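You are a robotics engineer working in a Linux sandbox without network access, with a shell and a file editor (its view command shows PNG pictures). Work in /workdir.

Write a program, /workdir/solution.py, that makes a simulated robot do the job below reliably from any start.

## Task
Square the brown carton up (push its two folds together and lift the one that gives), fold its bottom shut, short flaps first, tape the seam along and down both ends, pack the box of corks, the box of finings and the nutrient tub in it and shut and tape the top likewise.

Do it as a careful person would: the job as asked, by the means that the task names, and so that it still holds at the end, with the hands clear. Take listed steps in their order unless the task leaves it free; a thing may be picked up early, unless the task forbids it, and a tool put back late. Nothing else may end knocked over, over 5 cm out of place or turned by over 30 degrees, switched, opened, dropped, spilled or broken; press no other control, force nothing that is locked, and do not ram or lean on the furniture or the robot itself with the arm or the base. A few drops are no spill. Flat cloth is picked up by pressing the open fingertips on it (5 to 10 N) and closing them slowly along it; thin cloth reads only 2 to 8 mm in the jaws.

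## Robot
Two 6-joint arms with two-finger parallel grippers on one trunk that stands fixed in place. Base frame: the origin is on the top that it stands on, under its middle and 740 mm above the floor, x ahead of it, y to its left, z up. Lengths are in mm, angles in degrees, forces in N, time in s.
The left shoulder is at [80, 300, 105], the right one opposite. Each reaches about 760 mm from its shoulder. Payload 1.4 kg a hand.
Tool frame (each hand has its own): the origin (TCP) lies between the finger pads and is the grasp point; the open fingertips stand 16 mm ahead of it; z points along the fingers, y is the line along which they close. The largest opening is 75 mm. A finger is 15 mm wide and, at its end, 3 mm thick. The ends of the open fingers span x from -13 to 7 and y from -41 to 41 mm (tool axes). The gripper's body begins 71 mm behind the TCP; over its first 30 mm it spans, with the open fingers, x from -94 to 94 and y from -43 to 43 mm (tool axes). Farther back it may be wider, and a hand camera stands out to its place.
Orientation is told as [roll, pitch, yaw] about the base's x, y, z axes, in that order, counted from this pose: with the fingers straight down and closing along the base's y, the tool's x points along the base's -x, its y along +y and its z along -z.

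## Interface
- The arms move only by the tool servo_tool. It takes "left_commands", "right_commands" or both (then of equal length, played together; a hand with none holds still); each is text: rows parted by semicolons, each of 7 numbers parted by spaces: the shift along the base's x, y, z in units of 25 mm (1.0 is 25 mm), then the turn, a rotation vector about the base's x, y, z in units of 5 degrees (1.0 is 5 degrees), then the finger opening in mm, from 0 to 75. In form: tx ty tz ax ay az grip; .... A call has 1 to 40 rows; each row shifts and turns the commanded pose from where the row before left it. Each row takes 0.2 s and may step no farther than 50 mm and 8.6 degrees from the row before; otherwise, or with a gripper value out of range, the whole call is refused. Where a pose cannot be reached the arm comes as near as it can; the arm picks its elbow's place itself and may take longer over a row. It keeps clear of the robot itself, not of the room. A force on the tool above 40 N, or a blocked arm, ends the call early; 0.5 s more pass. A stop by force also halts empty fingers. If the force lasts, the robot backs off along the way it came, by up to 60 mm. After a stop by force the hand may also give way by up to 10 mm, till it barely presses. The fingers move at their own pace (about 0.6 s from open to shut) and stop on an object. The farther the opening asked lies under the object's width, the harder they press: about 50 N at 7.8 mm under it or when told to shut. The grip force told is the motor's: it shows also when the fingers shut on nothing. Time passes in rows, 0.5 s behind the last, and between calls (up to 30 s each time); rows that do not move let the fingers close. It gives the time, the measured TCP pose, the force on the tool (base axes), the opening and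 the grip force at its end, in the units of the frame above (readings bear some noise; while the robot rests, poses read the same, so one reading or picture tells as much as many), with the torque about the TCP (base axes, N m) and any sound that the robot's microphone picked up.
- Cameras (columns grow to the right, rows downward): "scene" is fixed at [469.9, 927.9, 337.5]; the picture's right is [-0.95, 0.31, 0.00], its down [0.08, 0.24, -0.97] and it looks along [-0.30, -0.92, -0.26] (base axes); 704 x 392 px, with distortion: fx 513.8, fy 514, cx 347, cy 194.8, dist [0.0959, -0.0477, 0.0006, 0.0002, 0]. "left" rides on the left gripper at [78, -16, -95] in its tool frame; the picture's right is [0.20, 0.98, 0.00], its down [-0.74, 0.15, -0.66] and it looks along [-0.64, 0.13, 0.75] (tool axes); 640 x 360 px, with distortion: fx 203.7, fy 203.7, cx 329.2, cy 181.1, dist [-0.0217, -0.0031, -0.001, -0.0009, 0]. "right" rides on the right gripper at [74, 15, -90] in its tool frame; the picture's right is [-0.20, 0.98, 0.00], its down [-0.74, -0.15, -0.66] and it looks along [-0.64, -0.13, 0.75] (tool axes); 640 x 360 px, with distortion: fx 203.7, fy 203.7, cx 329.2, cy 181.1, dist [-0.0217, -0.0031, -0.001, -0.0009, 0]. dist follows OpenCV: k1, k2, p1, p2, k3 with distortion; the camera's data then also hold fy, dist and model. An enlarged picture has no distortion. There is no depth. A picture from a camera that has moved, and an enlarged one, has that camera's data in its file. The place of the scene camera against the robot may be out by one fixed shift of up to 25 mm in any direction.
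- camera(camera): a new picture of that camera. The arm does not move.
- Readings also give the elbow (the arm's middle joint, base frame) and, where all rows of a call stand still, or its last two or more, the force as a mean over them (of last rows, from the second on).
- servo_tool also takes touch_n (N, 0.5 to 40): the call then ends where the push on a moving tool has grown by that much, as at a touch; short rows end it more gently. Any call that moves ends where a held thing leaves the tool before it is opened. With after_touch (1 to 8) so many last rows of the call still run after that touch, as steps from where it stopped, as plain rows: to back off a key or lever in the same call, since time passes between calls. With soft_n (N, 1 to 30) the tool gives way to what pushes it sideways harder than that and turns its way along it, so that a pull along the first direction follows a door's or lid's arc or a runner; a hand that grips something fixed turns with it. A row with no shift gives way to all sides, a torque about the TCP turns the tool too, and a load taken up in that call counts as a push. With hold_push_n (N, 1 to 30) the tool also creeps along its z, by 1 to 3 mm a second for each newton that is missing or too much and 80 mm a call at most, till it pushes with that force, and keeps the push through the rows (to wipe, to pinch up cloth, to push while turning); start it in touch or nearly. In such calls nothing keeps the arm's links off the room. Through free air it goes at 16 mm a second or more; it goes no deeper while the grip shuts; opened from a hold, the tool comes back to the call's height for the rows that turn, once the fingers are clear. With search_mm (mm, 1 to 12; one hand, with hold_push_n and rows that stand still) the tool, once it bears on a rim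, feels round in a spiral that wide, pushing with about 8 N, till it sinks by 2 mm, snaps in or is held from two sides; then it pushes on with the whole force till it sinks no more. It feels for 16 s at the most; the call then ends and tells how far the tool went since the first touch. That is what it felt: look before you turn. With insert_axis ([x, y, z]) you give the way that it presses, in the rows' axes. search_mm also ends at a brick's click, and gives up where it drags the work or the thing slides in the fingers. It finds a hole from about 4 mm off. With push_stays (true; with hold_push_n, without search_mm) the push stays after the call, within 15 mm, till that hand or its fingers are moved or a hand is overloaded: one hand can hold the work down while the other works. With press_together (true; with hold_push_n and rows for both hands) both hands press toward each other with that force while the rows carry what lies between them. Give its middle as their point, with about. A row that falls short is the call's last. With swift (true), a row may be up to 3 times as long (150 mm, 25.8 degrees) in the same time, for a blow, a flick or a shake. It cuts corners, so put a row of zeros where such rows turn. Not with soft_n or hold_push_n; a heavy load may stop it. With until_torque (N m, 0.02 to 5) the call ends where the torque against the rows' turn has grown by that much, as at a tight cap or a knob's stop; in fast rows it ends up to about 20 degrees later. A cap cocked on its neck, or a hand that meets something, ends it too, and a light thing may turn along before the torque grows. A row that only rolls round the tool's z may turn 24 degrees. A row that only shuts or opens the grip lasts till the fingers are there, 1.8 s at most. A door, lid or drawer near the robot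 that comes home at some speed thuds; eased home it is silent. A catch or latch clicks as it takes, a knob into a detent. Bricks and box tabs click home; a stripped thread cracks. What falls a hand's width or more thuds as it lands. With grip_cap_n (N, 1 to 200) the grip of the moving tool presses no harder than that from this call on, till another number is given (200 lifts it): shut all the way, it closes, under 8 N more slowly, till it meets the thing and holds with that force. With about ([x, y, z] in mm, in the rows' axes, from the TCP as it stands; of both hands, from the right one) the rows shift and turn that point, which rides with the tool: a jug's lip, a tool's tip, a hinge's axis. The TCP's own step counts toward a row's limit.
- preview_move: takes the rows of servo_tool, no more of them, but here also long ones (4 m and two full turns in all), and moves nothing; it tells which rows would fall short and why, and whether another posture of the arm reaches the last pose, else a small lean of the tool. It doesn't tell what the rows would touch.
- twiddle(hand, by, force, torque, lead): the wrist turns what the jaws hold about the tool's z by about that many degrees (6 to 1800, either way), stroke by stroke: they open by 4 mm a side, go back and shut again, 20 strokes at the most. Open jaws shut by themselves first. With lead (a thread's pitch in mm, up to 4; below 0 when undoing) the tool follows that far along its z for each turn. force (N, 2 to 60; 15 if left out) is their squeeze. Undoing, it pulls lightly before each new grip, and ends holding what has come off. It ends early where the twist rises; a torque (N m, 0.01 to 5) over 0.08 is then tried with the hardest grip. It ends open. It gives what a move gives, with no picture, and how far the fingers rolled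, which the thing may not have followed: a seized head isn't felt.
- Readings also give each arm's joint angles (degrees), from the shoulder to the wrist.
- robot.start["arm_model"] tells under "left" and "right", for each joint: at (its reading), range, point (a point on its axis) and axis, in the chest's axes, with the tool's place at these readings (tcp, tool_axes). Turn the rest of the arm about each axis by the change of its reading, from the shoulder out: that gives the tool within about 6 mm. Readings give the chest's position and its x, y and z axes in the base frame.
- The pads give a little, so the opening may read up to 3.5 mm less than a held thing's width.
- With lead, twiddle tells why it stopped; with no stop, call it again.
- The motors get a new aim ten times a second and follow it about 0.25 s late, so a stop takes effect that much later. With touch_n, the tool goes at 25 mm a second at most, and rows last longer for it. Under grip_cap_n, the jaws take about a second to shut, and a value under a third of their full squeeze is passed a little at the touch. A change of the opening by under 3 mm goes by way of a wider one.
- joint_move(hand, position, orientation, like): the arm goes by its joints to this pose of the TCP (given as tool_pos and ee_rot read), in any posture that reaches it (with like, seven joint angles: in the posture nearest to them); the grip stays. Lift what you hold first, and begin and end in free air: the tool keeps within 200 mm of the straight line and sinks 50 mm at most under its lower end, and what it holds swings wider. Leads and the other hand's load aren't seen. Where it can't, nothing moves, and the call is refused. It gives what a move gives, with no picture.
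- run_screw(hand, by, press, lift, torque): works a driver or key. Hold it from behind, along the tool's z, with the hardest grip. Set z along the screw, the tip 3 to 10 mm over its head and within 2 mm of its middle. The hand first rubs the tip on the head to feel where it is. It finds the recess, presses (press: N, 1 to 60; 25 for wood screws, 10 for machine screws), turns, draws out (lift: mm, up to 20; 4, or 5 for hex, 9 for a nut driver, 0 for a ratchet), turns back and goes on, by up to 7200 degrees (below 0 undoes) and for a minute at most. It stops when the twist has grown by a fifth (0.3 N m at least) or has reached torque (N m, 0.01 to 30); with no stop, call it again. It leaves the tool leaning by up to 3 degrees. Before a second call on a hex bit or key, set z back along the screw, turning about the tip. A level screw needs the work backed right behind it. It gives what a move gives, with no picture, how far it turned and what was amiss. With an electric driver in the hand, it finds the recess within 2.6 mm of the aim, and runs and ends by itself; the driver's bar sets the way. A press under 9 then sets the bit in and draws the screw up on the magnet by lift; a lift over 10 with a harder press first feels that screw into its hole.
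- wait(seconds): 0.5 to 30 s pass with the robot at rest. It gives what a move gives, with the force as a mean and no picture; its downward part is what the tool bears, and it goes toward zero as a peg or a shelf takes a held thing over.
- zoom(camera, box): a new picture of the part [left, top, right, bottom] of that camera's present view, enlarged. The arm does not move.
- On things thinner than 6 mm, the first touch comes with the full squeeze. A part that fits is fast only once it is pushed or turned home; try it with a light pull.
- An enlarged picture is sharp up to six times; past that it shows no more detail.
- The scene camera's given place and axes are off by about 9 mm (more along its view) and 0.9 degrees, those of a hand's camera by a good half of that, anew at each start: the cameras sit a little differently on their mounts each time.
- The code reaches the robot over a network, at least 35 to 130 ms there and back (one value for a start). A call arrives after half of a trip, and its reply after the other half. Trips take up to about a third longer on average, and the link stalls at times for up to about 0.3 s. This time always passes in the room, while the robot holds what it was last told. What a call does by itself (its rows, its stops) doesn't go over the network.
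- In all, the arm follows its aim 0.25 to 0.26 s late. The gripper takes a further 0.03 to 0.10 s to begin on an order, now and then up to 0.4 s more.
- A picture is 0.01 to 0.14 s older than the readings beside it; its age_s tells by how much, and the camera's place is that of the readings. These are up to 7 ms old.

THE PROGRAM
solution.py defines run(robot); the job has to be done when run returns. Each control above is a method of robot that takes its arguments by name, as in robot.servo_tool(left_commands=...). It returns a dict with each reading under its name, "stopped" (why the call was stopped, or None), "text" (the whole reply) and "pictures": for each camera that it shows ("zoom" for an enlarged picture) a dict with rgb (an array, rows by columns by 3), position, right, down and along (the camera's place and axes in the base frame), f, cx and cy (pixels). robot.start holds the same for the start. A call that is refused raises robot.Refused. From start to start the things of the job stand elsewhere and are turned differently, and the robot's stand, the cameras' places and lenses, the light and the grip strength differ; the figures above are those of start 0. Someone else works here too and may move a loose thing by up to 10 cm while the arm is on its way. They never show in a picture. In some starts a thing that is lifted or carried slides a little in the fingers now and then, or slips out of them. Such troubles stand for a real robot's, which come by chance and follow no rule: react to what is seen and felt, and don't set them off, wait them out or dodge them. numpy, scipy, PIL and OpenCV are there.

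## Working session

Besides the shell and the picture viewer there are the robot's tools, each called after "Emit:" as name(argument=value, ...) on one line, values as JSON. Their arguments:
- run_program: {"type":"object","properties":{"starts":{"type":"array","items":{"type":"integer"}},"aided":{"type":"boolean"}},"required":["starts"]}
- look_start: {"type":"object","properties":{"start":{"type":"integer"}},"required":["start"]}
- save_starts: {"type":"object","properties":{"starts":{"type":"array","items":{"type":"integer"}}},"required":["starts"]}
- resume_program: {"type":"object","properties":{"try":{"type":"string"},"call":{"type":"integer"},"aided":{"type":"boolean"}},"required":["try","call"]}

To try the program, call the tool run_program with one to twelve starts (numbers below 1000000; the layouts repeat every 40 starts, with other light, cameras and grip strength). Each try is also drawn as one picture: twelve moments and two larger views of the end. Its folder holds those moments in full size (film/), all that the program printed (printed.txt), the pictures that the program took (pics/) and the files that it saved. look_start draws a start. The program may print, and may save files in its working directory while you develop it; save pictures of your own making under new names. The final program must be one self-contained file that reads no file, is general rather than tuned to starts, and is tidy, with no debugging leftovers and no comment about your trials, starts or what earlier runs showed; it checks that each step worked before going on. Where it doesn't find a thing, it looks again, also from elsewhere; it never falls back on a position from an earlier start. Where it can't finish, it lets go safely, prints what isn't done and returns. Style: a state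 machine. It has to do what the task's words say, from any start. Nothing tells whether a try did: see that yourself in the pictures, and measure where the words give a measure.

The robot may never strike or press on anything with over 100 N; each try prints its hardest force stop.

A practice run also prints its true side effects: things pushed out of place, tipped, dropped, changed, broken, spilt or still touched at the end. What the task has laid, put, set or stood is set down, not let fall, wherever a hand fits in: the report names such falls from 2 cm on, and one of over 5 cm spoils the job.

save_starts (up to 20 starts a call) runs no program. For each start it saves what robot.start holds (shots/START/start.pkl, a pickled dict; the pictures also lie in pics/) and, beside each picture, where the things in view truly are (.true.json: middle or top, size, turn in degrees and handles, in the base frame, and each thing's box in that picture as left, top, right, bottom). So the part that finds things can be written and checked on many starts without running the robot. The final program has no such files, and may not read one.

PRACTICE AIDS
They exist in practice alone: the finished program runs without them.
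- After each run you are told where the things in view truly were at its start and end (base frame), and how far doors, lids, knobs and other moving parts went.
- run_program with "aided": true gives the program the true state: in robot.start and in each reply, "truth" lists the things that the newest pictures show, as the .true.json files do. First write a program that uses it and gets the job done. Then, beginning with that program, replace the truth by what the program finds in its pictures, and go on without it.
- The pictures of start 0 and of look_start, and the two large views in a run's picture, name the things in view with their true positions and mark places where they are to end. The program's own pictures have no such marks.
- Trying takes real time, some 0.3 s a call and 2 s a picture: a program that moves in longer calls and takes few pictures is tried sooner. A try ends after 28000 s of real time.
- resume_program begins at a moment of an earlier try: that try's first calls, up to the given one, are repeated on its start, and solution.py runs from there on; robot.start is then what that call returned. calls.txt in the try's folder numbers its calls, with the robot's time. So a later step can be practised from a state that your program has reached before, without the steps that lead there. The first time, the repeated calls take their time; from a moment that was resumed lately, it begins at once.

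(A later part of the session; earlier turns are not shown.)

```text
truly, at the start (base frame, mm): brown carton middle [378.0, 157.0, 14.0], turned 166.0 degrees; box of corks middle [188.0, -179.0, 37.0], turned -32.0 degrees; brown carton inside top [388.0, 200.0, 91.0], turned 166.0 degrees; box of finings middle [315.0, -173.0, 40.0], turned 98.0 degrees; nutrient tub middle [478.0, -104.0, 44.0], turned -39.0 degrees; brown carton front bottom flap middle [399.0, 243.0, 14.0], turned to 0.0 degrees (shut 90.0, open 0.0); brown carton left bottom flap middle [432.0, 231.0, 20.0], turned to 0.0 degrees (shut 90.0, open 0.0); brown carton back bottom flap middle [253.0, 278.0, 23.0], turned to 0.0 degrees (shut 90.0, open 0.0); brown carton left wall middle [412.0, 148.0, 20.0], turned to 2.0 degrees (shut 90.0, open 0.0); packing board middle [337.0, 151.0, 6.0], turned 88.0 degrees; red tape gun middle [346.0, 463.0, 41.0], turned -177.0 degrees; brown carton right bottom flap middle [218.0, 283.0, 16.0], turned to -0.0 degrees (shut 90.0, open 0.0); brown carton back wall middle [232.0, 192.0, 23.0], turned to 178.0 degrees (shut 90.0, open 0.0); brown carton left top flap middle [392.0, 66.0, 20.0], turned to 0.0 degrees (shut 90.0, open 0.0); brown carton front top flap middle [357.0, 70.0, 14.0], turned to 0.0 degrees (shut 90.0, open 0.0); brown carton back top flap middle [211.0, 106.0, 23.0], turned to 0.0 degrees (shut 90.0, open 0.0)
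truly, at the end (base frame, mm): brown carton middle [302.0, 128.0, 64.0], turned 9.0 degrees; red tape gun middle [346.0, 464.0, 41.0], turned -177.0 degrees; brown carton front top flap middle [308.0, 91.0, 115.0], turned to 90.2 degrees (shut 90.0, open 0.0); packing board middle [337.0, 151.0, 6.0], turned 88.0 degrees; brown carton right top flap middle [390.0, 64.0, 111.0], turned to 90.2 degrees (shut 90.0, open 0.0); brown carton left top flap middle [244.0, 43.0, 111.0], turned to 90.0 degrees (shut 90.0, open 0.0); brown carton front bottom flap middle [308.0, 91.0, 14.0], turned to 90.0 degrees (shut 90.0, open 0.0); brown carton right wall middle [427.0, 71.0, 64.0], turned to 87.6 degrees (shut 90.0, open 0.0); brown carton back top flap middle [326.0, 16.0, 115.0], turned to 90.3 degrees (shut 90.0, open 0.0); brown carton left wall middle [207.0, 35.0, 64.0], turned to 87.6 degrees (shut 90.0, open 0.0); brown carton back wall middle [332.0, -22.0, 64.0], turned to 92.4 degrees (shut 90.0, open 0.0)
truly, parts that move: brown carton front bottom flap turns from 90 (shut) to 0 (open) degrees: 0 at the start, -0.1 to 90.4 on the way, 90 at the end; brown carton left bottom flap turns from 90 (shut) to 0 (open) degrees: 0 at the start, 0 to 148.5 on the way, 89.7 at the end; brown carton back bottom flap turns from 90 (shut) to 0 (open) degrees: 0 at the start, -1.4 to 90.3 on the way, 90 at the end; brown carton left wall turns from 90 (shut) to 0 (open) degrees: 2 at the start, 2 to 135 on the way, 87.6 at the end; brown carton right bottom flap turns from 90 (shut) to 0 (open) degrees: -0 at the start, -0.1 to 146.6 on the way, 89.7 at the end; brown carton back wall turns from 90 (shut) to 0 (open) degrees: 178 at the start, 45 to 178 on the way, 92.4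 at the end; brown carton left top flap turns from 90 (shut) to 0 (open) degrees: 0 at the start, -1.4 to 115.9 on the way, 90 at the end; brown carton front top flap turns from 90 (shut) to 0 (open) degrees: 0 at the start, -0.1 to 90.3 on the way, 90.2 at the end
The job is done.

start 6026: the program ran to its end; ended at 1255 s after 618 calls; force stops 0; side effects: none; picture: runs/075_start6026/film.png
truly, at the start (base frame, mm): brown carton middle [348.0, 120.0, 14.0], turned 88.0 degrees; box of corks middle [175.0, -180.0, 37.0], turned -135.0 degrees; brown carton inside top [393.0, 118.0, 91.0], turned 88.0 degrees; box of finings middle [93.0, -55.0, 18.0], turned -99.0 degrees; nutrient tub middle [320.0, -69.0, 44.0], turned 122.0 degrees; brown carton back wall middle [354.0, 270.0, 23.0], turned to 178.0 degrees (shut 90.0, open 0.0); brown carton back bottom flap middle [443.0, 266.0, 23.0], turned to 0.0 degrees (shut 90.0, open 0.0); brown carton right bottom flap middle [440.0, 301.0, 16.0], turned to -0.0 degrees (shut 90.0, open 0.0); brown carton right wall middle [355.0, 305.0, 16.0], turned to 2.0 degrees (shut 90.0, open 0.0); brown carton right top flap middle [271.0, 308.0, 16.0], turned to -0.0 degrees (shut 90.0, open 0.0); packing board middle [331.0, 196.0, 6.0], turned 88.0 degrees; brown carton back top flap middle [265.0, 273.0, 23.0], turned to 0.0 degrees (shut 90.0, open 0.0); brown carton front bottom flap middle [437.0, 116.0, 14.0], turned to 0.0 degrees (shut 90.0, open 0.0); brown carton left bottom flap middle [431.0, 81.0, 20.0], turned to 0.0 degrees (shut 90.0, open 0.0); brown carton left wall middle [347.0, 85.0, 20.0], turned to 2.0 degrees (shut 90.0, open 0.0); red tape gun middle [340.0, 508.0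, 41.0], turned -177.0 degrees
truly, at the end (base frame, mm): brown carton middle [302.0, 128.0, 64.0], turned 9.0 degrees; packing board middle [331.0, 196.0, 6.0], turned 88.0 degrees; brown carton front top flap middle [308.0, 91.0, 115.0], turned to 90.2 degrees (shut 90.0, open 0.0); red tape gun middle [333.0, 512.0, 41.0], turned -177.0 degrees; brown carton right top flap middle [390.0, 64.0, 110.0], turned to 91.1 degrees (shut 90.0, open 0.0); brown carton left top flap middle [244.0, 42.0, 111.0], turned to 90.0 degrees (shut 90.0, open 0.0); brown carton front bottom flap middle [308.0, 91.0, 14.0], turned to 90.0 degrees (shut 90.0, open 0.0); brown carton right wall middle [427.0, 71.0, 64.0], turned to 88.0 degrees (shut 90.0, open 0.0); brown carton back top flap middle [326.0, 15.0, 115.0], turned to 90.3 degrees (shut 90.0, open 0.0); brown carton back wall middle [332.0, -22.0, 64.0], turned to 92.0 degrees (shut 90.0, open 0.0); brown carton left wall middle [206.0, 35.0, 64.0], turned to 88.0 degrees (shut 90.0, open 0.0)
truly, parts that move: brown carton back wall turns from 90 (shut) to 0 (open) degrees: 178 at the start, 45 to 178 on the way, 92 at the end; brown carton back bottom flap turns from 90 (shut) to 0 (open) degrees: 0 at the start, -0.9 to 90.3 on the way, 90 at the end; brown carton right bottom flap turns from 90 (shut) to 0 (open) degrees: -0 at the start, -0 to 144.6 on the way, 89.7 at the end; brown carton right wall turns from 90 (shut) to 0 (open) degrees: 2 at the start, 2 to 135 on the way, 88 at the end; brown carton right top flap turns from 90 (shut) to 0 (open) degrees: -0 at the start, -0 to 151.6 on the way, 91.1 at the end; brown carton back top flap turns from 90 (shut) to 0 (open) degrees: 0 at the start, -1.4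 to 90.3 on the way, 90.3 at the end; brown carton front bottom flap turns from 90 (shut) to 0 (open) degrees: 0 at the start, -0.5 to 90.4 on the way, 90 at the end; brown carton left bottom flap turns from 90 (shut) to 0 (open) degrees: 0 at the start, 0 to 148.1 on the way, 89.7 at the end
The job is done.

start 6027: the program ran to its end; ended at 1309 s after 657 calls; force stops 0; side effects: none; picture: runs/075_start6027/film.png
truly, at the start (base frame, mm): brown carton middle [304.0, -32.0, 14.0], turned 74.0 degrees; box of corks middle [175.0, -182.0, 37.0], turned -99.0 degrees; brown carton inside top [346.0, -45.0, 91.0], turned 74.0 degrees; box of finings middle [264.0, -317.0, 40.0], turned 128.0 degrees; nutrient tub middle [433.0, -301.0, 44.0], turned 147.0 degrees; red tape gun middle [330.0, 347.0, 41.0], turned -176.0 degrees; brown carton right wall middle [356.0, 146.0, 16.0], turned to 2.0 degrees (shut 90.0, open 0.0); brown carton right top flap middle [274.0, 169.0, 16.0], turned to -0.0 degrees (shut 90.0, open 0.0); brown carton right bottom flap middle [437.0, 122.0, 16.0], turned to -0.0 degrees (shut 90.0, open 0.0); brown carton back wall middle [346.0, 112.0, 23.0], turned to 178.0 degrees (shut 90.0, open 0.0); brown carton back top flap middle [260.0, 137.0, 23.0], turned to 0.0 degrees (shut 90.0, open 0.0); brown carton back bottom flap middle [431.0, 87.0, 23.0], turned to 0.0 degrees (shut 90.0, open 0.0); brown carton left bottom flap middle [375.0, -90.0, 20.0], turned to 0.0 degrees (shut 90.0, open 0.0); brown carton front bottom flap middle [389.0, -57.0, 14.0], turned to 0.0 degrees (shut 90.0, open 0.0); brown carton left wall middle [294.0, -66.0, 20.0], turned to 2.0 degrees (shut 90.0, open 0.0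); packing board middle [329.0, 35.0, 6.0], turned 89.0 degrees
truly, at the end (base frame, mm): brown carton middle [295.0, 126.0, 64.0], turned 11.0 degrees; red tape gun middle [330.0, 347.0, 41.0], turned -176.0 degrees; brown carton front top flap middle [302.0, 89.0, 115.0], turned to 90.2 degrees (shut 90.0, open 0.0); brown carton right top flap middle [384.0, 64.0, 111.0], turned to 90.0 degrees (shut 90.0, open 0.0); brown carton left top flap middle [239.0, 39.0, 111.0], turned to 90.0 degrees (shut 90.0, open 0.0); brown carton right wall middle [422.0, 72.0, 64.0], turned to 87.9 degrees (shut 90.0, open 0.0); brown carton back top flap middle [322.0, 14.0, 115.0], turned to 90.3 degrees (shut 90.0, open 0.0); brown carton back wall middle [329.0, -24.0, 64.0], turned to 92.1 degrees (shut 90.0, open 0.0); brown carton left wall middle [202.0, 30.0, 64.0], turned to 87.9 degrees (shut 90.0, open 0.0); packing board middle [329.0, 35.0, 6.0], turned 89.0 degrees
truly, parts that move: brown carton right wall turns from 90 (shut) to 0 (open) degrees: 2 at the start, 2 to 135 on the way, 87.9 at the end; brown carton right top flap turns from 90 (shut) to 0 (open) degrees: -0 at the start, -0 to 148.9 on the way, 90 at the end; brown carton right bottom flap turns from 90 (shut) to 0 (open) degrees: -0 at the start, -0 to 147.8 on the way, 89.7 at the end; brown carton back wall turns from 90 (shut) to 0 (open) degrees: 178 at the start, 45 to 178 on the way, 92.1 at the end; brown carton back top flap turns from 90 (shut) to 0 (open) degrees: 0 at the start, -2 to 90.3 on the way, 90.3 at the end; brown carton back bottom flap turns from 90 (shut) to 0 (open) degrees: 0 at the start, -1.1 to 90.3 on the way, 90 at the end; brown carton left bottom flap turns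 from 90 (shut) to 0 (open) degrees: 0 at the start, 0 to 147.8 on the way, 89.7 at the end; brown carton front bottom flap turns from 90 (shut) to 0 (open) degrees: 0 at the start, 0 to 90.4 on the way, 90 at the end
The job is done.

start 6029: the program ran to its end; ended at 1367 s after 687 calls; force stops 0; side effects: none; picture: runs/075_start6029/film.png
truly, at the start (base frame, mm): brown carton middle [336.0, 192.0, 14.0], turned 90.0 degrees; box of corks middle [117.0, -53.0, 30.0], turned -99.0 degrees; brown carton inside top [380.0, 192.0, 91.0], turned 90.0 degrees; box of finings middle [386.0, -103.0, 40.0], turned 46.0 degrees; brown carton back bottom flap middle [424.0, 342.0, 23.0], turned to 0.0 degrees (shut 90.0, open 0.0); brown carton back wall middle [335.0, 341.0, 23.0], turned to 178.0 degrees (shut 90.0, open 0.0); packing board middle [315.0, 266.0, 6.0], turned 90.0 degrees; brown carton front bottom flap middle [425.0, 192.0, 14.0], turned to 0.0 degrees (shut 90.0, open 0.0); brown carton left bottom flap middle [421.0, 157.0, 20.0], turned to 0.0 degrees (shut 90.0, open 0.0); brown carton left wall middle [336.0, 156.0, 20.0], turned to 2.0 degrees (shut 90.0, open 0.0); brown carton back top flap middle [246.0, 341.0, 23.0], turned to 0.0 degrees (shut 90.0, open 0.0); brown carton left top flap middle [251.0, 156.0, 20.0], turned to 0.0 degrees (shut 90.0, open 0.0); red tape gun middle [310.0, 579.0, 41.0], turned -175.0 degrees
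truly, at the end (base frame, mm): brown carton middle [302.0, 127.0, 64.0], turned 10.0 degrees; packing board middle [315.0, 267.0, 6.0], turned 90.0 degrees; brown carton front top flap middle [309.0, 90.0, 115.0], turned to 90.2 degrees (shut 90.0, open 0.0); brown carton right top flap middle [391.0, 63.0, 111.0], turned to 90.0 degrees (shut 90.0, open 0.0); brown carton front bottom flap middle [309.0, 90.0, 14.0], turned to 90.0 degrees (shut 90.0, open 0.0); red tape gun middle [306.0, 584.0, 41.0], turned -175.0 degrees; brown carton right wall middle [429.0, 71.0, 64.0], turned to 87.6 degrees (shut 90.0, open 0.0); brown carton back top flap middle [328.0, 15.0, 115.0], turned to 90.3 degrees (shut 90.0, open 0.0); brown carton back wall middle [334.0, -23.0, 64.0], turned to 92.4 degrees (shut 90.0, open 0.0); brown carton left wall middle [208.0, 33.0, 64.0], turned to 87.6 degrees (shut 90.0, open 0.0)
truly, parts that move: brown carton back bottom flap turns from 90 (shut) to 0 (open) degrees: 0 at the start, -1.1 to 90.3 on the way, 90 at the end; brown carton back wall turns from 90 (shut) to 0 (open) degrees: 178 at the start, 45 to 178 on the way, 92.4 at the end; brown carton front bottom flap turns from 90 (shut) to 0 (open) degrees: 0 at the start, 0 to 90.4 on the way, 90 at the end; brown carton left bottom flap turns from 90 (shut) to 0 (open) degrees: 0 at the start, 0 to 148.4 on the way, 89.7 at the end; brown carton left wall turns from 90 (shut) to 0 (open) degrees: 2 at the start, 2 to 135 on the way, 87.6 at the end; brown carton back top flap turns from 90 (shut) to 0 (open) degrees: 0 at the start, -1.2 to 90.3 on the way, 90.3 at the end; brown carton left top flap turns from 90 (shut) to 0 (open) degrees: 0 at the start, -2.6 to 115.9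 on the way, 90 at the end; brown carton front top flap turns from 90 (shut) to 0 (open) degrees: 0 at the start, 0 to 90.3 on the way, 90.2 at the end
pack: the nutrient tub does not seem to be where it was
The job is done.

start 6036: the program ran to its end; ended at 1305 s after 660 calls; force stops 0; side effects: none; picture: runs/075_start6036/film.png
truly, at the start (base frame, mm): brown carton middle [394.0, -49.0, 14.0], turned 87.0 degrees; box of corks middle [170.0, -238.0, 37.0], turned 160.0 degrees; brown carton inside top [439.0, -51.0, 91.0], turned 87.0 degrees; box of finings middle [406.0, -373.0, 40.0], turned -115.0 degrees; nutrient tub middle [222.0, -404.0, 44.0], turned -22.0 degrees; red tape gun middle [341.0, 300.0, 41.0], turned -178.0 degrees; brown carton right wall middle [404.0, 136.0, 16.0], turned to 2.0 degrees (shut 90.0, open 0.0); brown carton right top flap middle [319.0, 140.0, 16.0], turned to -0.0 degrees (shut 90.0, open 0.0); brown carton right bottom flap middle [488.0, 132.0, 16.0], turned to -0.0 degrees (shut 90.0, open 0.0); brown carton back wall middle [402.0, 101.0, 23.0], turned to 178.0 degrees (shut 90.0, open 0.0); brown carton back top flap middle [313.0, 106.0, 23.0], turned to 0.0 degrees (shut 90.0, open 0.0); brown carton left wall middle [393.0, -84.0, 20.0], turned to 2.0 degrees (shut 90.0, open 0.0); brown carton back bottom flap middle [490.0, 97.0, 23.0], turned to 0.0 degrees (shut 90.0, open 0.0); brown carton left bottom flap middle [477.0, -88.0, 20.0], turned to 0.0 degrees (shut 90.0, open 0.0); brown carton left top flap middle [308.0, -79.0, 20.0], turned to 0.0 degrees (shut 90.0, open 0.0); brown carton front bottom flap middle [483.0, -53.0, 14.0], turned to 0.0 degrees (shut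 90.0, open 0.0)
truly, at the end (base frame, mm): brown carton middle [302.0, 126.0, 64.0], turned 10.0 degrees; red tape gun middle [340.0, 300.0, 41.0], turned -177.0 degrees; brown carton front top flap middle [308.0, 88.0, 115.0], turned to 90.2 degrees (shut 90.0, open 0.0); brown carton right top flap middle [391.0, 62.0, 110.0], turned to 91.5 degrees (shut 90.0, open 0.0); brown carton left top flap middle [245.0, 39.0, 111.0], turned to 90.0 degrees (shut 90.0, open 0.0); brown carton right wall middle [428.0, 70.0, 64.0], turned to 87.7 degrees (shut 90.0, open 0.0); brown carton back top flap middle [327.0, 13.0, 115.0], turned to 90.3 degrees (shut 90.0, open 0.0); brown carton back wall middle [334.0, -25.0, 64.0], turned to 92.3 degrees (shut 90.0, open 0.0); brown carton left wall middle [208.0, 31.0, 64.0], turned to 87.7 degrees (shut 90.0, open 0.0); packing board middle [328.0, -13.0, 6.0], turned 87.0 degrees
truly, parts that move: brown carton right wall turns from 90 (shut) to 0 (open) degrees: 2 at the start, 2 to 135 on the way, 87.7 at the end; brown carton right top flap turns from 90 (shut) to 0 (open) degrees: -0 at the start, -0 to 152.4 on the way, 91.5 at the end; brown carton right bottom flap turns from 90 (shut) to 0 (open) degrees: -0 at the start, -0 to 148.7 on the way, 89.7 at the end; brown carton back wall turns from 90 (shut) to 0 (open) degrees: 178 at the start, 45 to 178 on the way, 92.3 at the end; brown carton back top flap turns from 90 (shut) to 0 (open) degrees: 0 at the start, -1.1 to 90.3 on the way, 90.3 at the end; brown carton left wall turns from 90 (shut) to 0 (open) degrees: 2 at the start, 2 to 135 on the way, 87.7 at the end; brown carton back bottom flap turns from 90 (shut) to 0 (open) degrees: 0 at the start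, -1.7 to 90.3 on the way, 90 at the end; brown carton left bottom flap turns from 90 (shut) to 0 (open) degrees: 0 at the start, 0 to 147.8 on the way, 89.7 at the end
The job is done.

start 6039: the program ran to its end; ended at 1316 s after 634 calls; force stops 0; side effects: none; picture: runs/075_start6039/film.png
truly, at the start (base frame, mm): brown carton middle [321.0, 147.0, 14.0], turned 88.0 degrees; box of corks middle [169.0, -11.0, 37.0], turned -35.0 degrees; brown carton inside top [366.0, 145.0, 91.0], turned 88.0 degrees; box of finings middle [300.0, -116.0, 40.0], turned -164.0 degrees; nutrient tub middle [516.0, -104.0, 24.0], turned 88.0 degrees; brown carton back bottom flap middle [416.0, 293.0, 23.0], turned to 0.0 degrees (shut 90.0, open 0.0); brown carton back wall middle [328.0, 296.0, 23.0], turned to 178.0 degrees (shut 90.0, open 0.0); packing board middle [305.0, 222.0, 6.0], turned 88.0 degrees; brown carton front bottom flap middle [410.0, 143.0, 14.0], turned to 0.0 degrees (shut 90.0, open 0.0); brown carton back top flap middle [239.0, 300.0, 23.0], turned to 0.0 degrees (shut 90.0, open 0.0); brown carton left bottom flap middle [405.0, 108.0, 20.0], turned to 0.0 degrees (shut 90.0, open 0.0); brown carton left wall middle [320.0, 112.0, 20.0], turned to 2.0 degrees (shut 90.0, open 0.0); brown carton front top flap middle [233.0, 150.0, 14.0], turned to 0.0 degrees (shut 90.0, open 0.0); brown carton left top flap middle [235.0, 115.0, 20.0], turned to 0.0 degrees (shut 90.0, open 0.0); red tape gun middle [314.0, 535.0, 41.0], turned -177.0 degrees
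truly, at the end (base frame, mm): brown carton middle [300.0, 128.0, 64.0], turned 11.0 degrees; packing board middle [304.0, 223.0, 6.0], turned 88.0 degrees; brown carton front top flap middle [307.0, 91.0, 115.0], turned to 90.1 degrees (shut 90.0, open 0.0); red tape gun middle [313.0, 537.0, 41.0], turned -177.0 degrees; brown carton right top flap middle [390.0, 65.0, 111.0], turned to 90.3 degrees (shut 90.0, open 0.0); brown carton left top flap middle [244.0, 41.0, 111.0], turned to 90.0 degrees (shut 90.0, open 0.0); brown carton front bottom flap middle [307.0, 91.0, 14.0], turned to 90.0 degrees (shut 90.0, open 0.0); brown carton right wall middle [427.0, 74.0, 64.0], turned to 87.7 degrees (shut 90.0, open 0.0); brown carton back top flap middle [327.0, 16.0, 115.0], turned to 90.3 degrees (shut 90.0, open 0.0); brown carton back wall middle [334.0, -22.0, 64.0], turned to 92.3 degrees (shut 90.0, open 0.0); brown carton left wall middle [207.0, 32.0, 64.0], turned to 87.7 degrees (shut 90.0, open 0.0); brown carton back bottom flap middle [327.0, 16.0, 14.0], turned to 90.0 degrees (shut 90.0, open 0.0)
truly, parts that move: brown carton back bottom flap turns from 90 (shut) to 0 (open) degrees: 0 at the start, -1.5 to 90.3 on the way, 90 at the end; brown carton back wall turns from 90 (shut) to 0 (open) degrees: 178 at the start, 45 to 178 on the way, 92.3 at the end; brown carton front bottom flap turns from 90 (shut) to 0 (open) degrees: 0 at the start, 0 to 90.4 on the way, 90 at the end; brown carton back top flap turns from 90 (shut) to 0 (open) degrees: 0 at the start, -0.6 to 90.3 on the way, 90.3 at the end; brown carton left bottom flap turns from 90 (shut) to 0 (open) degrees: 0 at the start, 0 to 148 on the way, 89.7 at the end; brown carton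 left wall turns from 90 (shut) to 0 (open) degrees: 2 at the start, 2 to 135 on the way, 87.7 at the end; brown carton front top flap turns from 90 (shut) to 0 (open) degrees: 0 at the start, -0.1 to 90.4 on the way, 90.1 at the end; brown carton left top flap turns from 90 (shut) to 0 (open) degrees: 0 at the start, -1.3 to 118.1 on the way, 90 at the end
The job is done.
```

```bash
cd /workdir; ls runs | grep 075; ls runs/075_start6001; ls runs/075_start6001/pics | wc -l; ls runs/075_start6001/pics | tail -20; cat lib.py
```

```text
061_start1075
075_start6001
075_start6003
075_start6005
075_start6008
075_start6010
075_start6014
075_start6016
075_start6026
075_start6027
075_start6029
075_start6036
075_start6039
calls.txt
film
film.png
pics
printed.txt
solution.py
278
589_left.json
589_left.png
612_left.json
612_left.png
632_left.json
632_left.png
645_left.json
645_left.png
646_right.json
646_right.png
650_left.json
650_left.png
651_right.json
651_right.png
655_left.json
655_left.png
658_left.json
658_left.png
661_left.json
661_left.png
import pickle,time,glob,sys,os
exec(compile(''.join(open(f).read() for f in sorted(glob.glob('/workdir/p/*.py'))),'all','exec')); TRUTH=[]; exec(open('/workdir/dev/dev.py').read())
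class R0: start=pickle.load(open('/workdir/shots/11/start.pkl','rb'))
B=Body(R0)
def load(run):
    d=loads(open('/workdir/runs/%s/data.pkl'%run,'rb').read()); A={a.name:a for a in d['arms']}
    for v in d['views']: v.rgb=cv2.imdecode(v.rgb,1); v.place(A[v.hand])
    return d
def show(ims,cols=2,scale=1,out='/workdir/pics/a.png'):
    ims=[cv2.resize(np.clip(i if i.ndim==3 else np.dstack([i]*3),0,255).astype(np.uint8),None,fx=scale,fy=scale,interpolation=cv2.INTER_AREA if scale<1 else cv2.INTER_CUBIC) for i in ims]
    h=max(i.shape[0] for i in ims); w=max(i.shape[1] for i in ims); W=np.zeros((h*-(-len(ims)//cols),w*cols,3),np.uint8)
    for k,i in enumerate(ims): W[k//cols*h:,k%cols*w:][:i.shape[0],:i.shape[1]]=i
    cv2.imwrite(out,W[...,::-1])
def rect(v,o,ex,ey,w,h,s=2):
    a,b=np.meshgrid(np.arange(-w/2,w/2,1/s),np.arange(-h/2,h/2,1/s)); P=o+a[...,None]*ex+b[...,None]*ey
    uv=v.project(P).astype(np.float32); return cv2.remap(v.rgb,uv[...,0],uv[...,1],cv2.INTER_CUBIC)
def groups(d):
    G=[]
    for v in d['views']:
        if G and G[-1][-1].state==v.state and v.n-G[-1][-1].n<=(7 if v.state[:5] in ("check","surve") else 3): G[-1].append(v)
        else: G.append([v])
    return G
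def true_frame(vs,yaw=10):
    p,R,a,c=truth_pose(merged(vs)); return Frame((*c[:2],189 if c[2]>100 else 114.8),yaw+wrap(bearing(R[:,1])-yaw,180))
log=lambda *a:0
def runs(*pat): return sorted(os.path.basename(os.path.dirname(f)) for p in pat for f in glob.glob('/workdir/runs/%s*/data.pkl'%p))
def crop(v,c,size=70,px=100,im=None):
    d=unit(c-v.eye); ex=unit(np.cross(d,UP)); w=copy.copy(v); w.rgb=v.rgb if im is None else im
    return rect(w,c,ex,np.cross(d,ex),2*size,2*size,px/2/size)[:px,:px]
def seen(v,c,m=12):
    u,w=v.project(c).astype(int); return m<u<640-m and m<w<360-m and v.clear[w,u] and (c-v.eye)@v.R[:,2]>0
def draw(shape,views):
    o=[]
    for v in views:
        im=v.rgb.copy()
        for _,sn in shape.seen_in([v]):
            for u in v.project(shape.points[sn]): cv2.circle(im,tuple(int(round(x)) for x in u),1,(0,255,255),-1)
        o.append(im)
    return o
```

View /workdir/runs/075_start6001/film.png

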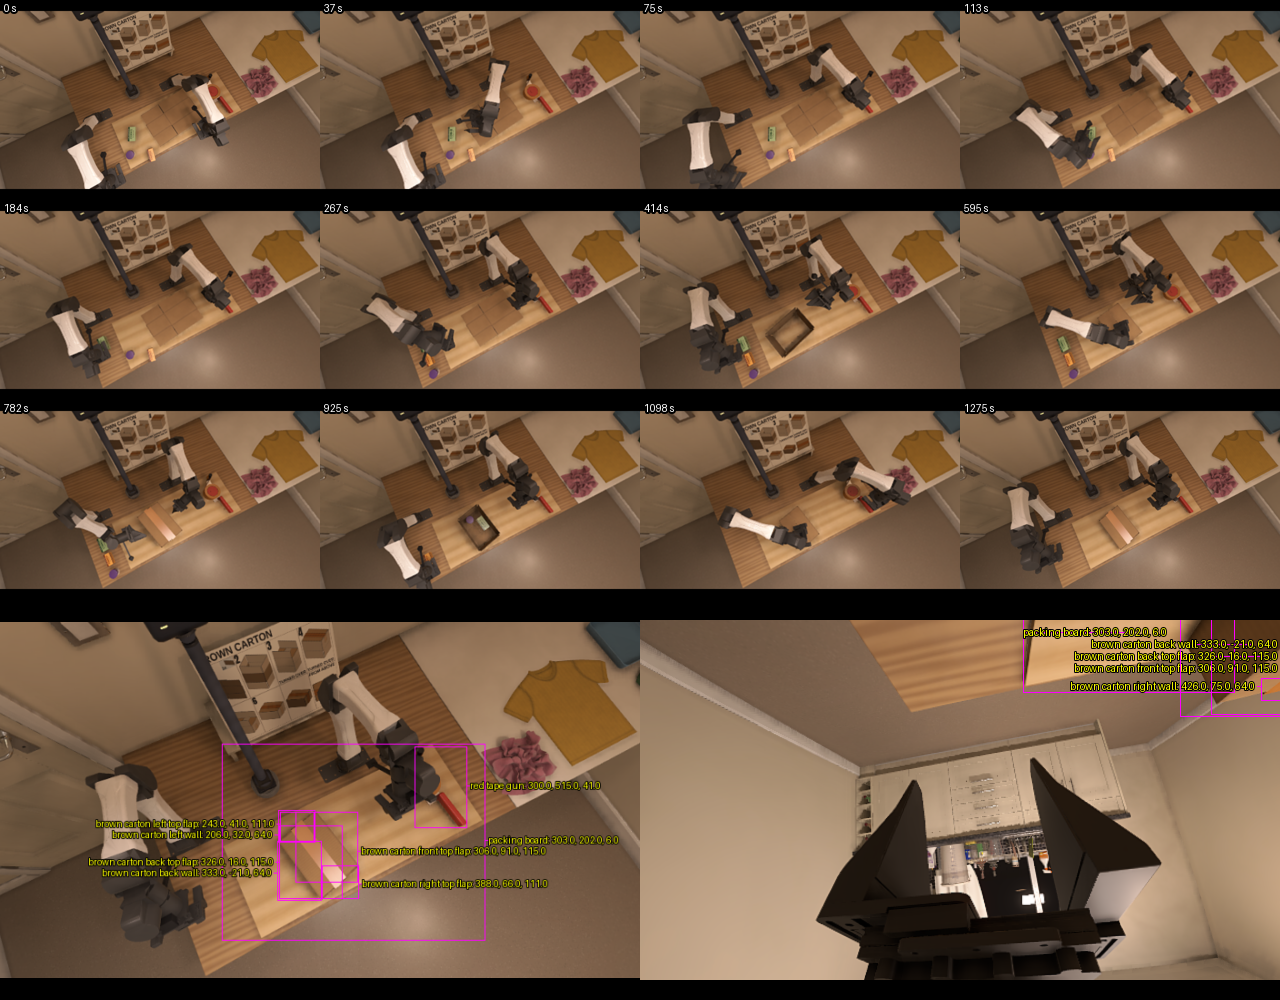

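```bash
cd /workdir; wc -l p/*; grep -n "^class \|^def \|    def " p/5_job.py; head -30 runs/075_start6001/calls.txt | cut -c1-150; cat runs/075_start6001/pics/661_left.json
```

```text
   140 p/1_geometry.py
   453 p/2_arms.py
   205 p/3_cameras.py
   433 p/4_sight.py
   967 p/5_job.py
  2198 total
58:class Roller:
61:    def __init__(self, body, top):
65:    def goal(self, place, lean, force=ZERO):
73:    def where(self):
76:    def to(self, x, z, lean, push=0, press=0, within=8):
94:    def ease(self, x, z, lean, press=0):
99:    def find_wall(self, expected, touch):
104:class Job:
107:    def __init__(self, robot):
119:    def run(self):
127:    def enter(self, state):
135:    def tick_off(self, step):
138:    def finish(self):
147:    def frame(self):
150:    def note_item(self, name, box):
153:    def note_gun(self, gun):
157:    def note_carton(self, carton, destination=None):
162:    def inspect(self, target, arms, eyes=EYES):
172:    def roam(self, arm):
184:    def seek(self, find, arm, views):
191:    def locate_carton(self, arms, eyes=EYES):
198:    def locate_gun(self):
200:        def look_at(place):
217:    def is_inside(self, point):
220:    def locate_item(self, name):
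222:        def look_inside():
243:    def confirm(self, in_place, name):
250:    def approach_carton(self, left, right):
255:    def expect_arrival(self, arms, within, what):
259:    def survey(self):
277:    def free_hand(self, arm):
301:    def recover(self):
310:    def seek_gun(self):
316:    def seek_all(self):
325:    def best_grasp(self, name, box, packing=False):
350:    def reach_for(self, arm, name, goal, heights):
371:    def pick(self, name, packing=False):
391:    def parking_goal(self, name, held):
427:    def set_aside(self):
438:    def push_clear(self, name, way):
449:    def is_parked(self, name):
455:    def make_room(self):
473:    def measure_gun(self):
480:    def fetch_gun(self):
492:    def laying_goal(self):
496:    def lay_gun(self):
511:    def tip_gun_over(self, gun):
525:    def shift_gun(self):
533:    def check_carton(self):
560:    def drag(self):
568:        def place(share, side):
571:        def hands(share, height=0, press=0, pull=0, extra=(ZERO, ZERO)):
588:    def square_up(self):
593:        def pusher(angle, force=0, gap=0, rise=0):
598:        def hands(angle, force):
615:    def pinch_flap(self, goal):
622:    def stand_up(self):
647:    def slide_carton(self):
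662:    def fold_bottom_shorts(self):
666:        def hands(x, z, pitch):
680:    def on_far_flap(self, angle, force, gap=0, radius=55):
687:    def fold_top_shorts(self):
691:        def on_near_flap(angle, force, gap=0):
706:    def bend_far_flap(self):
719:    def on_long_flap(self, arm, x, angle, force=None, gap=0, radius=64):
732:    def fold_longs(self):
737:    def fold_bottom_longs(self):
740:        def hands(angle, force=None, gap=0):
754:    def fold_top_longs(self):
772:    def over_seam(self, height, force=0):
776:    def hold_shut(self):
788:    def hold_again(self):
794:    def check_shut(self):
804:    def take_gun(self):
812:    def tape_near_end(self):
834:    def tape_seam(self):
857:    def tape_far_end(self):
877:    def return_gun(self):
885:    def check_tape(self):
903:    def check_gun(self):
912:    def turn_over(self):
918:        def hands(frame, roll, force=7, gap=0, rise=0, heading=0, pitch=0):
937:    def pack(self):
966:def run(robot):
1 4.2 s servo_tool
2 5.3 s wait
3 5.5 s camera
4 8.5 s servo_tool
5 9.7 s wait
6 9.8 s camera
7 12.5 s servo_tool
8 13.6 s wait
9 13.8 s camera
10 17.0 s servo_tool
11 18.1 s wait
12 18.3 s camera
13 20.9 s servo_tool
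14 22.1 s wait
15 22.2 s camera
16 24.3 s servo_tool
17 25.4 s wait
18 25.5 s camera
19 27.8 s servo_tool
20 28.9 s wait
21 29.1 s camera
22 31.5 s servo_tool
23 32.6 s wait
24 32.8 s camera
25 35.6 s servo_tool
26 36.8 s wait
27 36.9 s camera
28 38.9 s servo_tool
29 40.1 s wait
30 40.2 s camera
{"position": [202.1, 485.3, 337.1], "right": [0.7751, 0.5103, 0.3724], "down": [0.4377, -0.859, 0.2658], "along": [0.4555, -0.043, -0.8892], "f": 203.7, "cx": 329.2, "cy": 181.1, "fy": 203.7, "dist": [-0.0217, -0.0031, -0.001, -0.0009, 0], "model": "radial", "age_s": 0.032}
```

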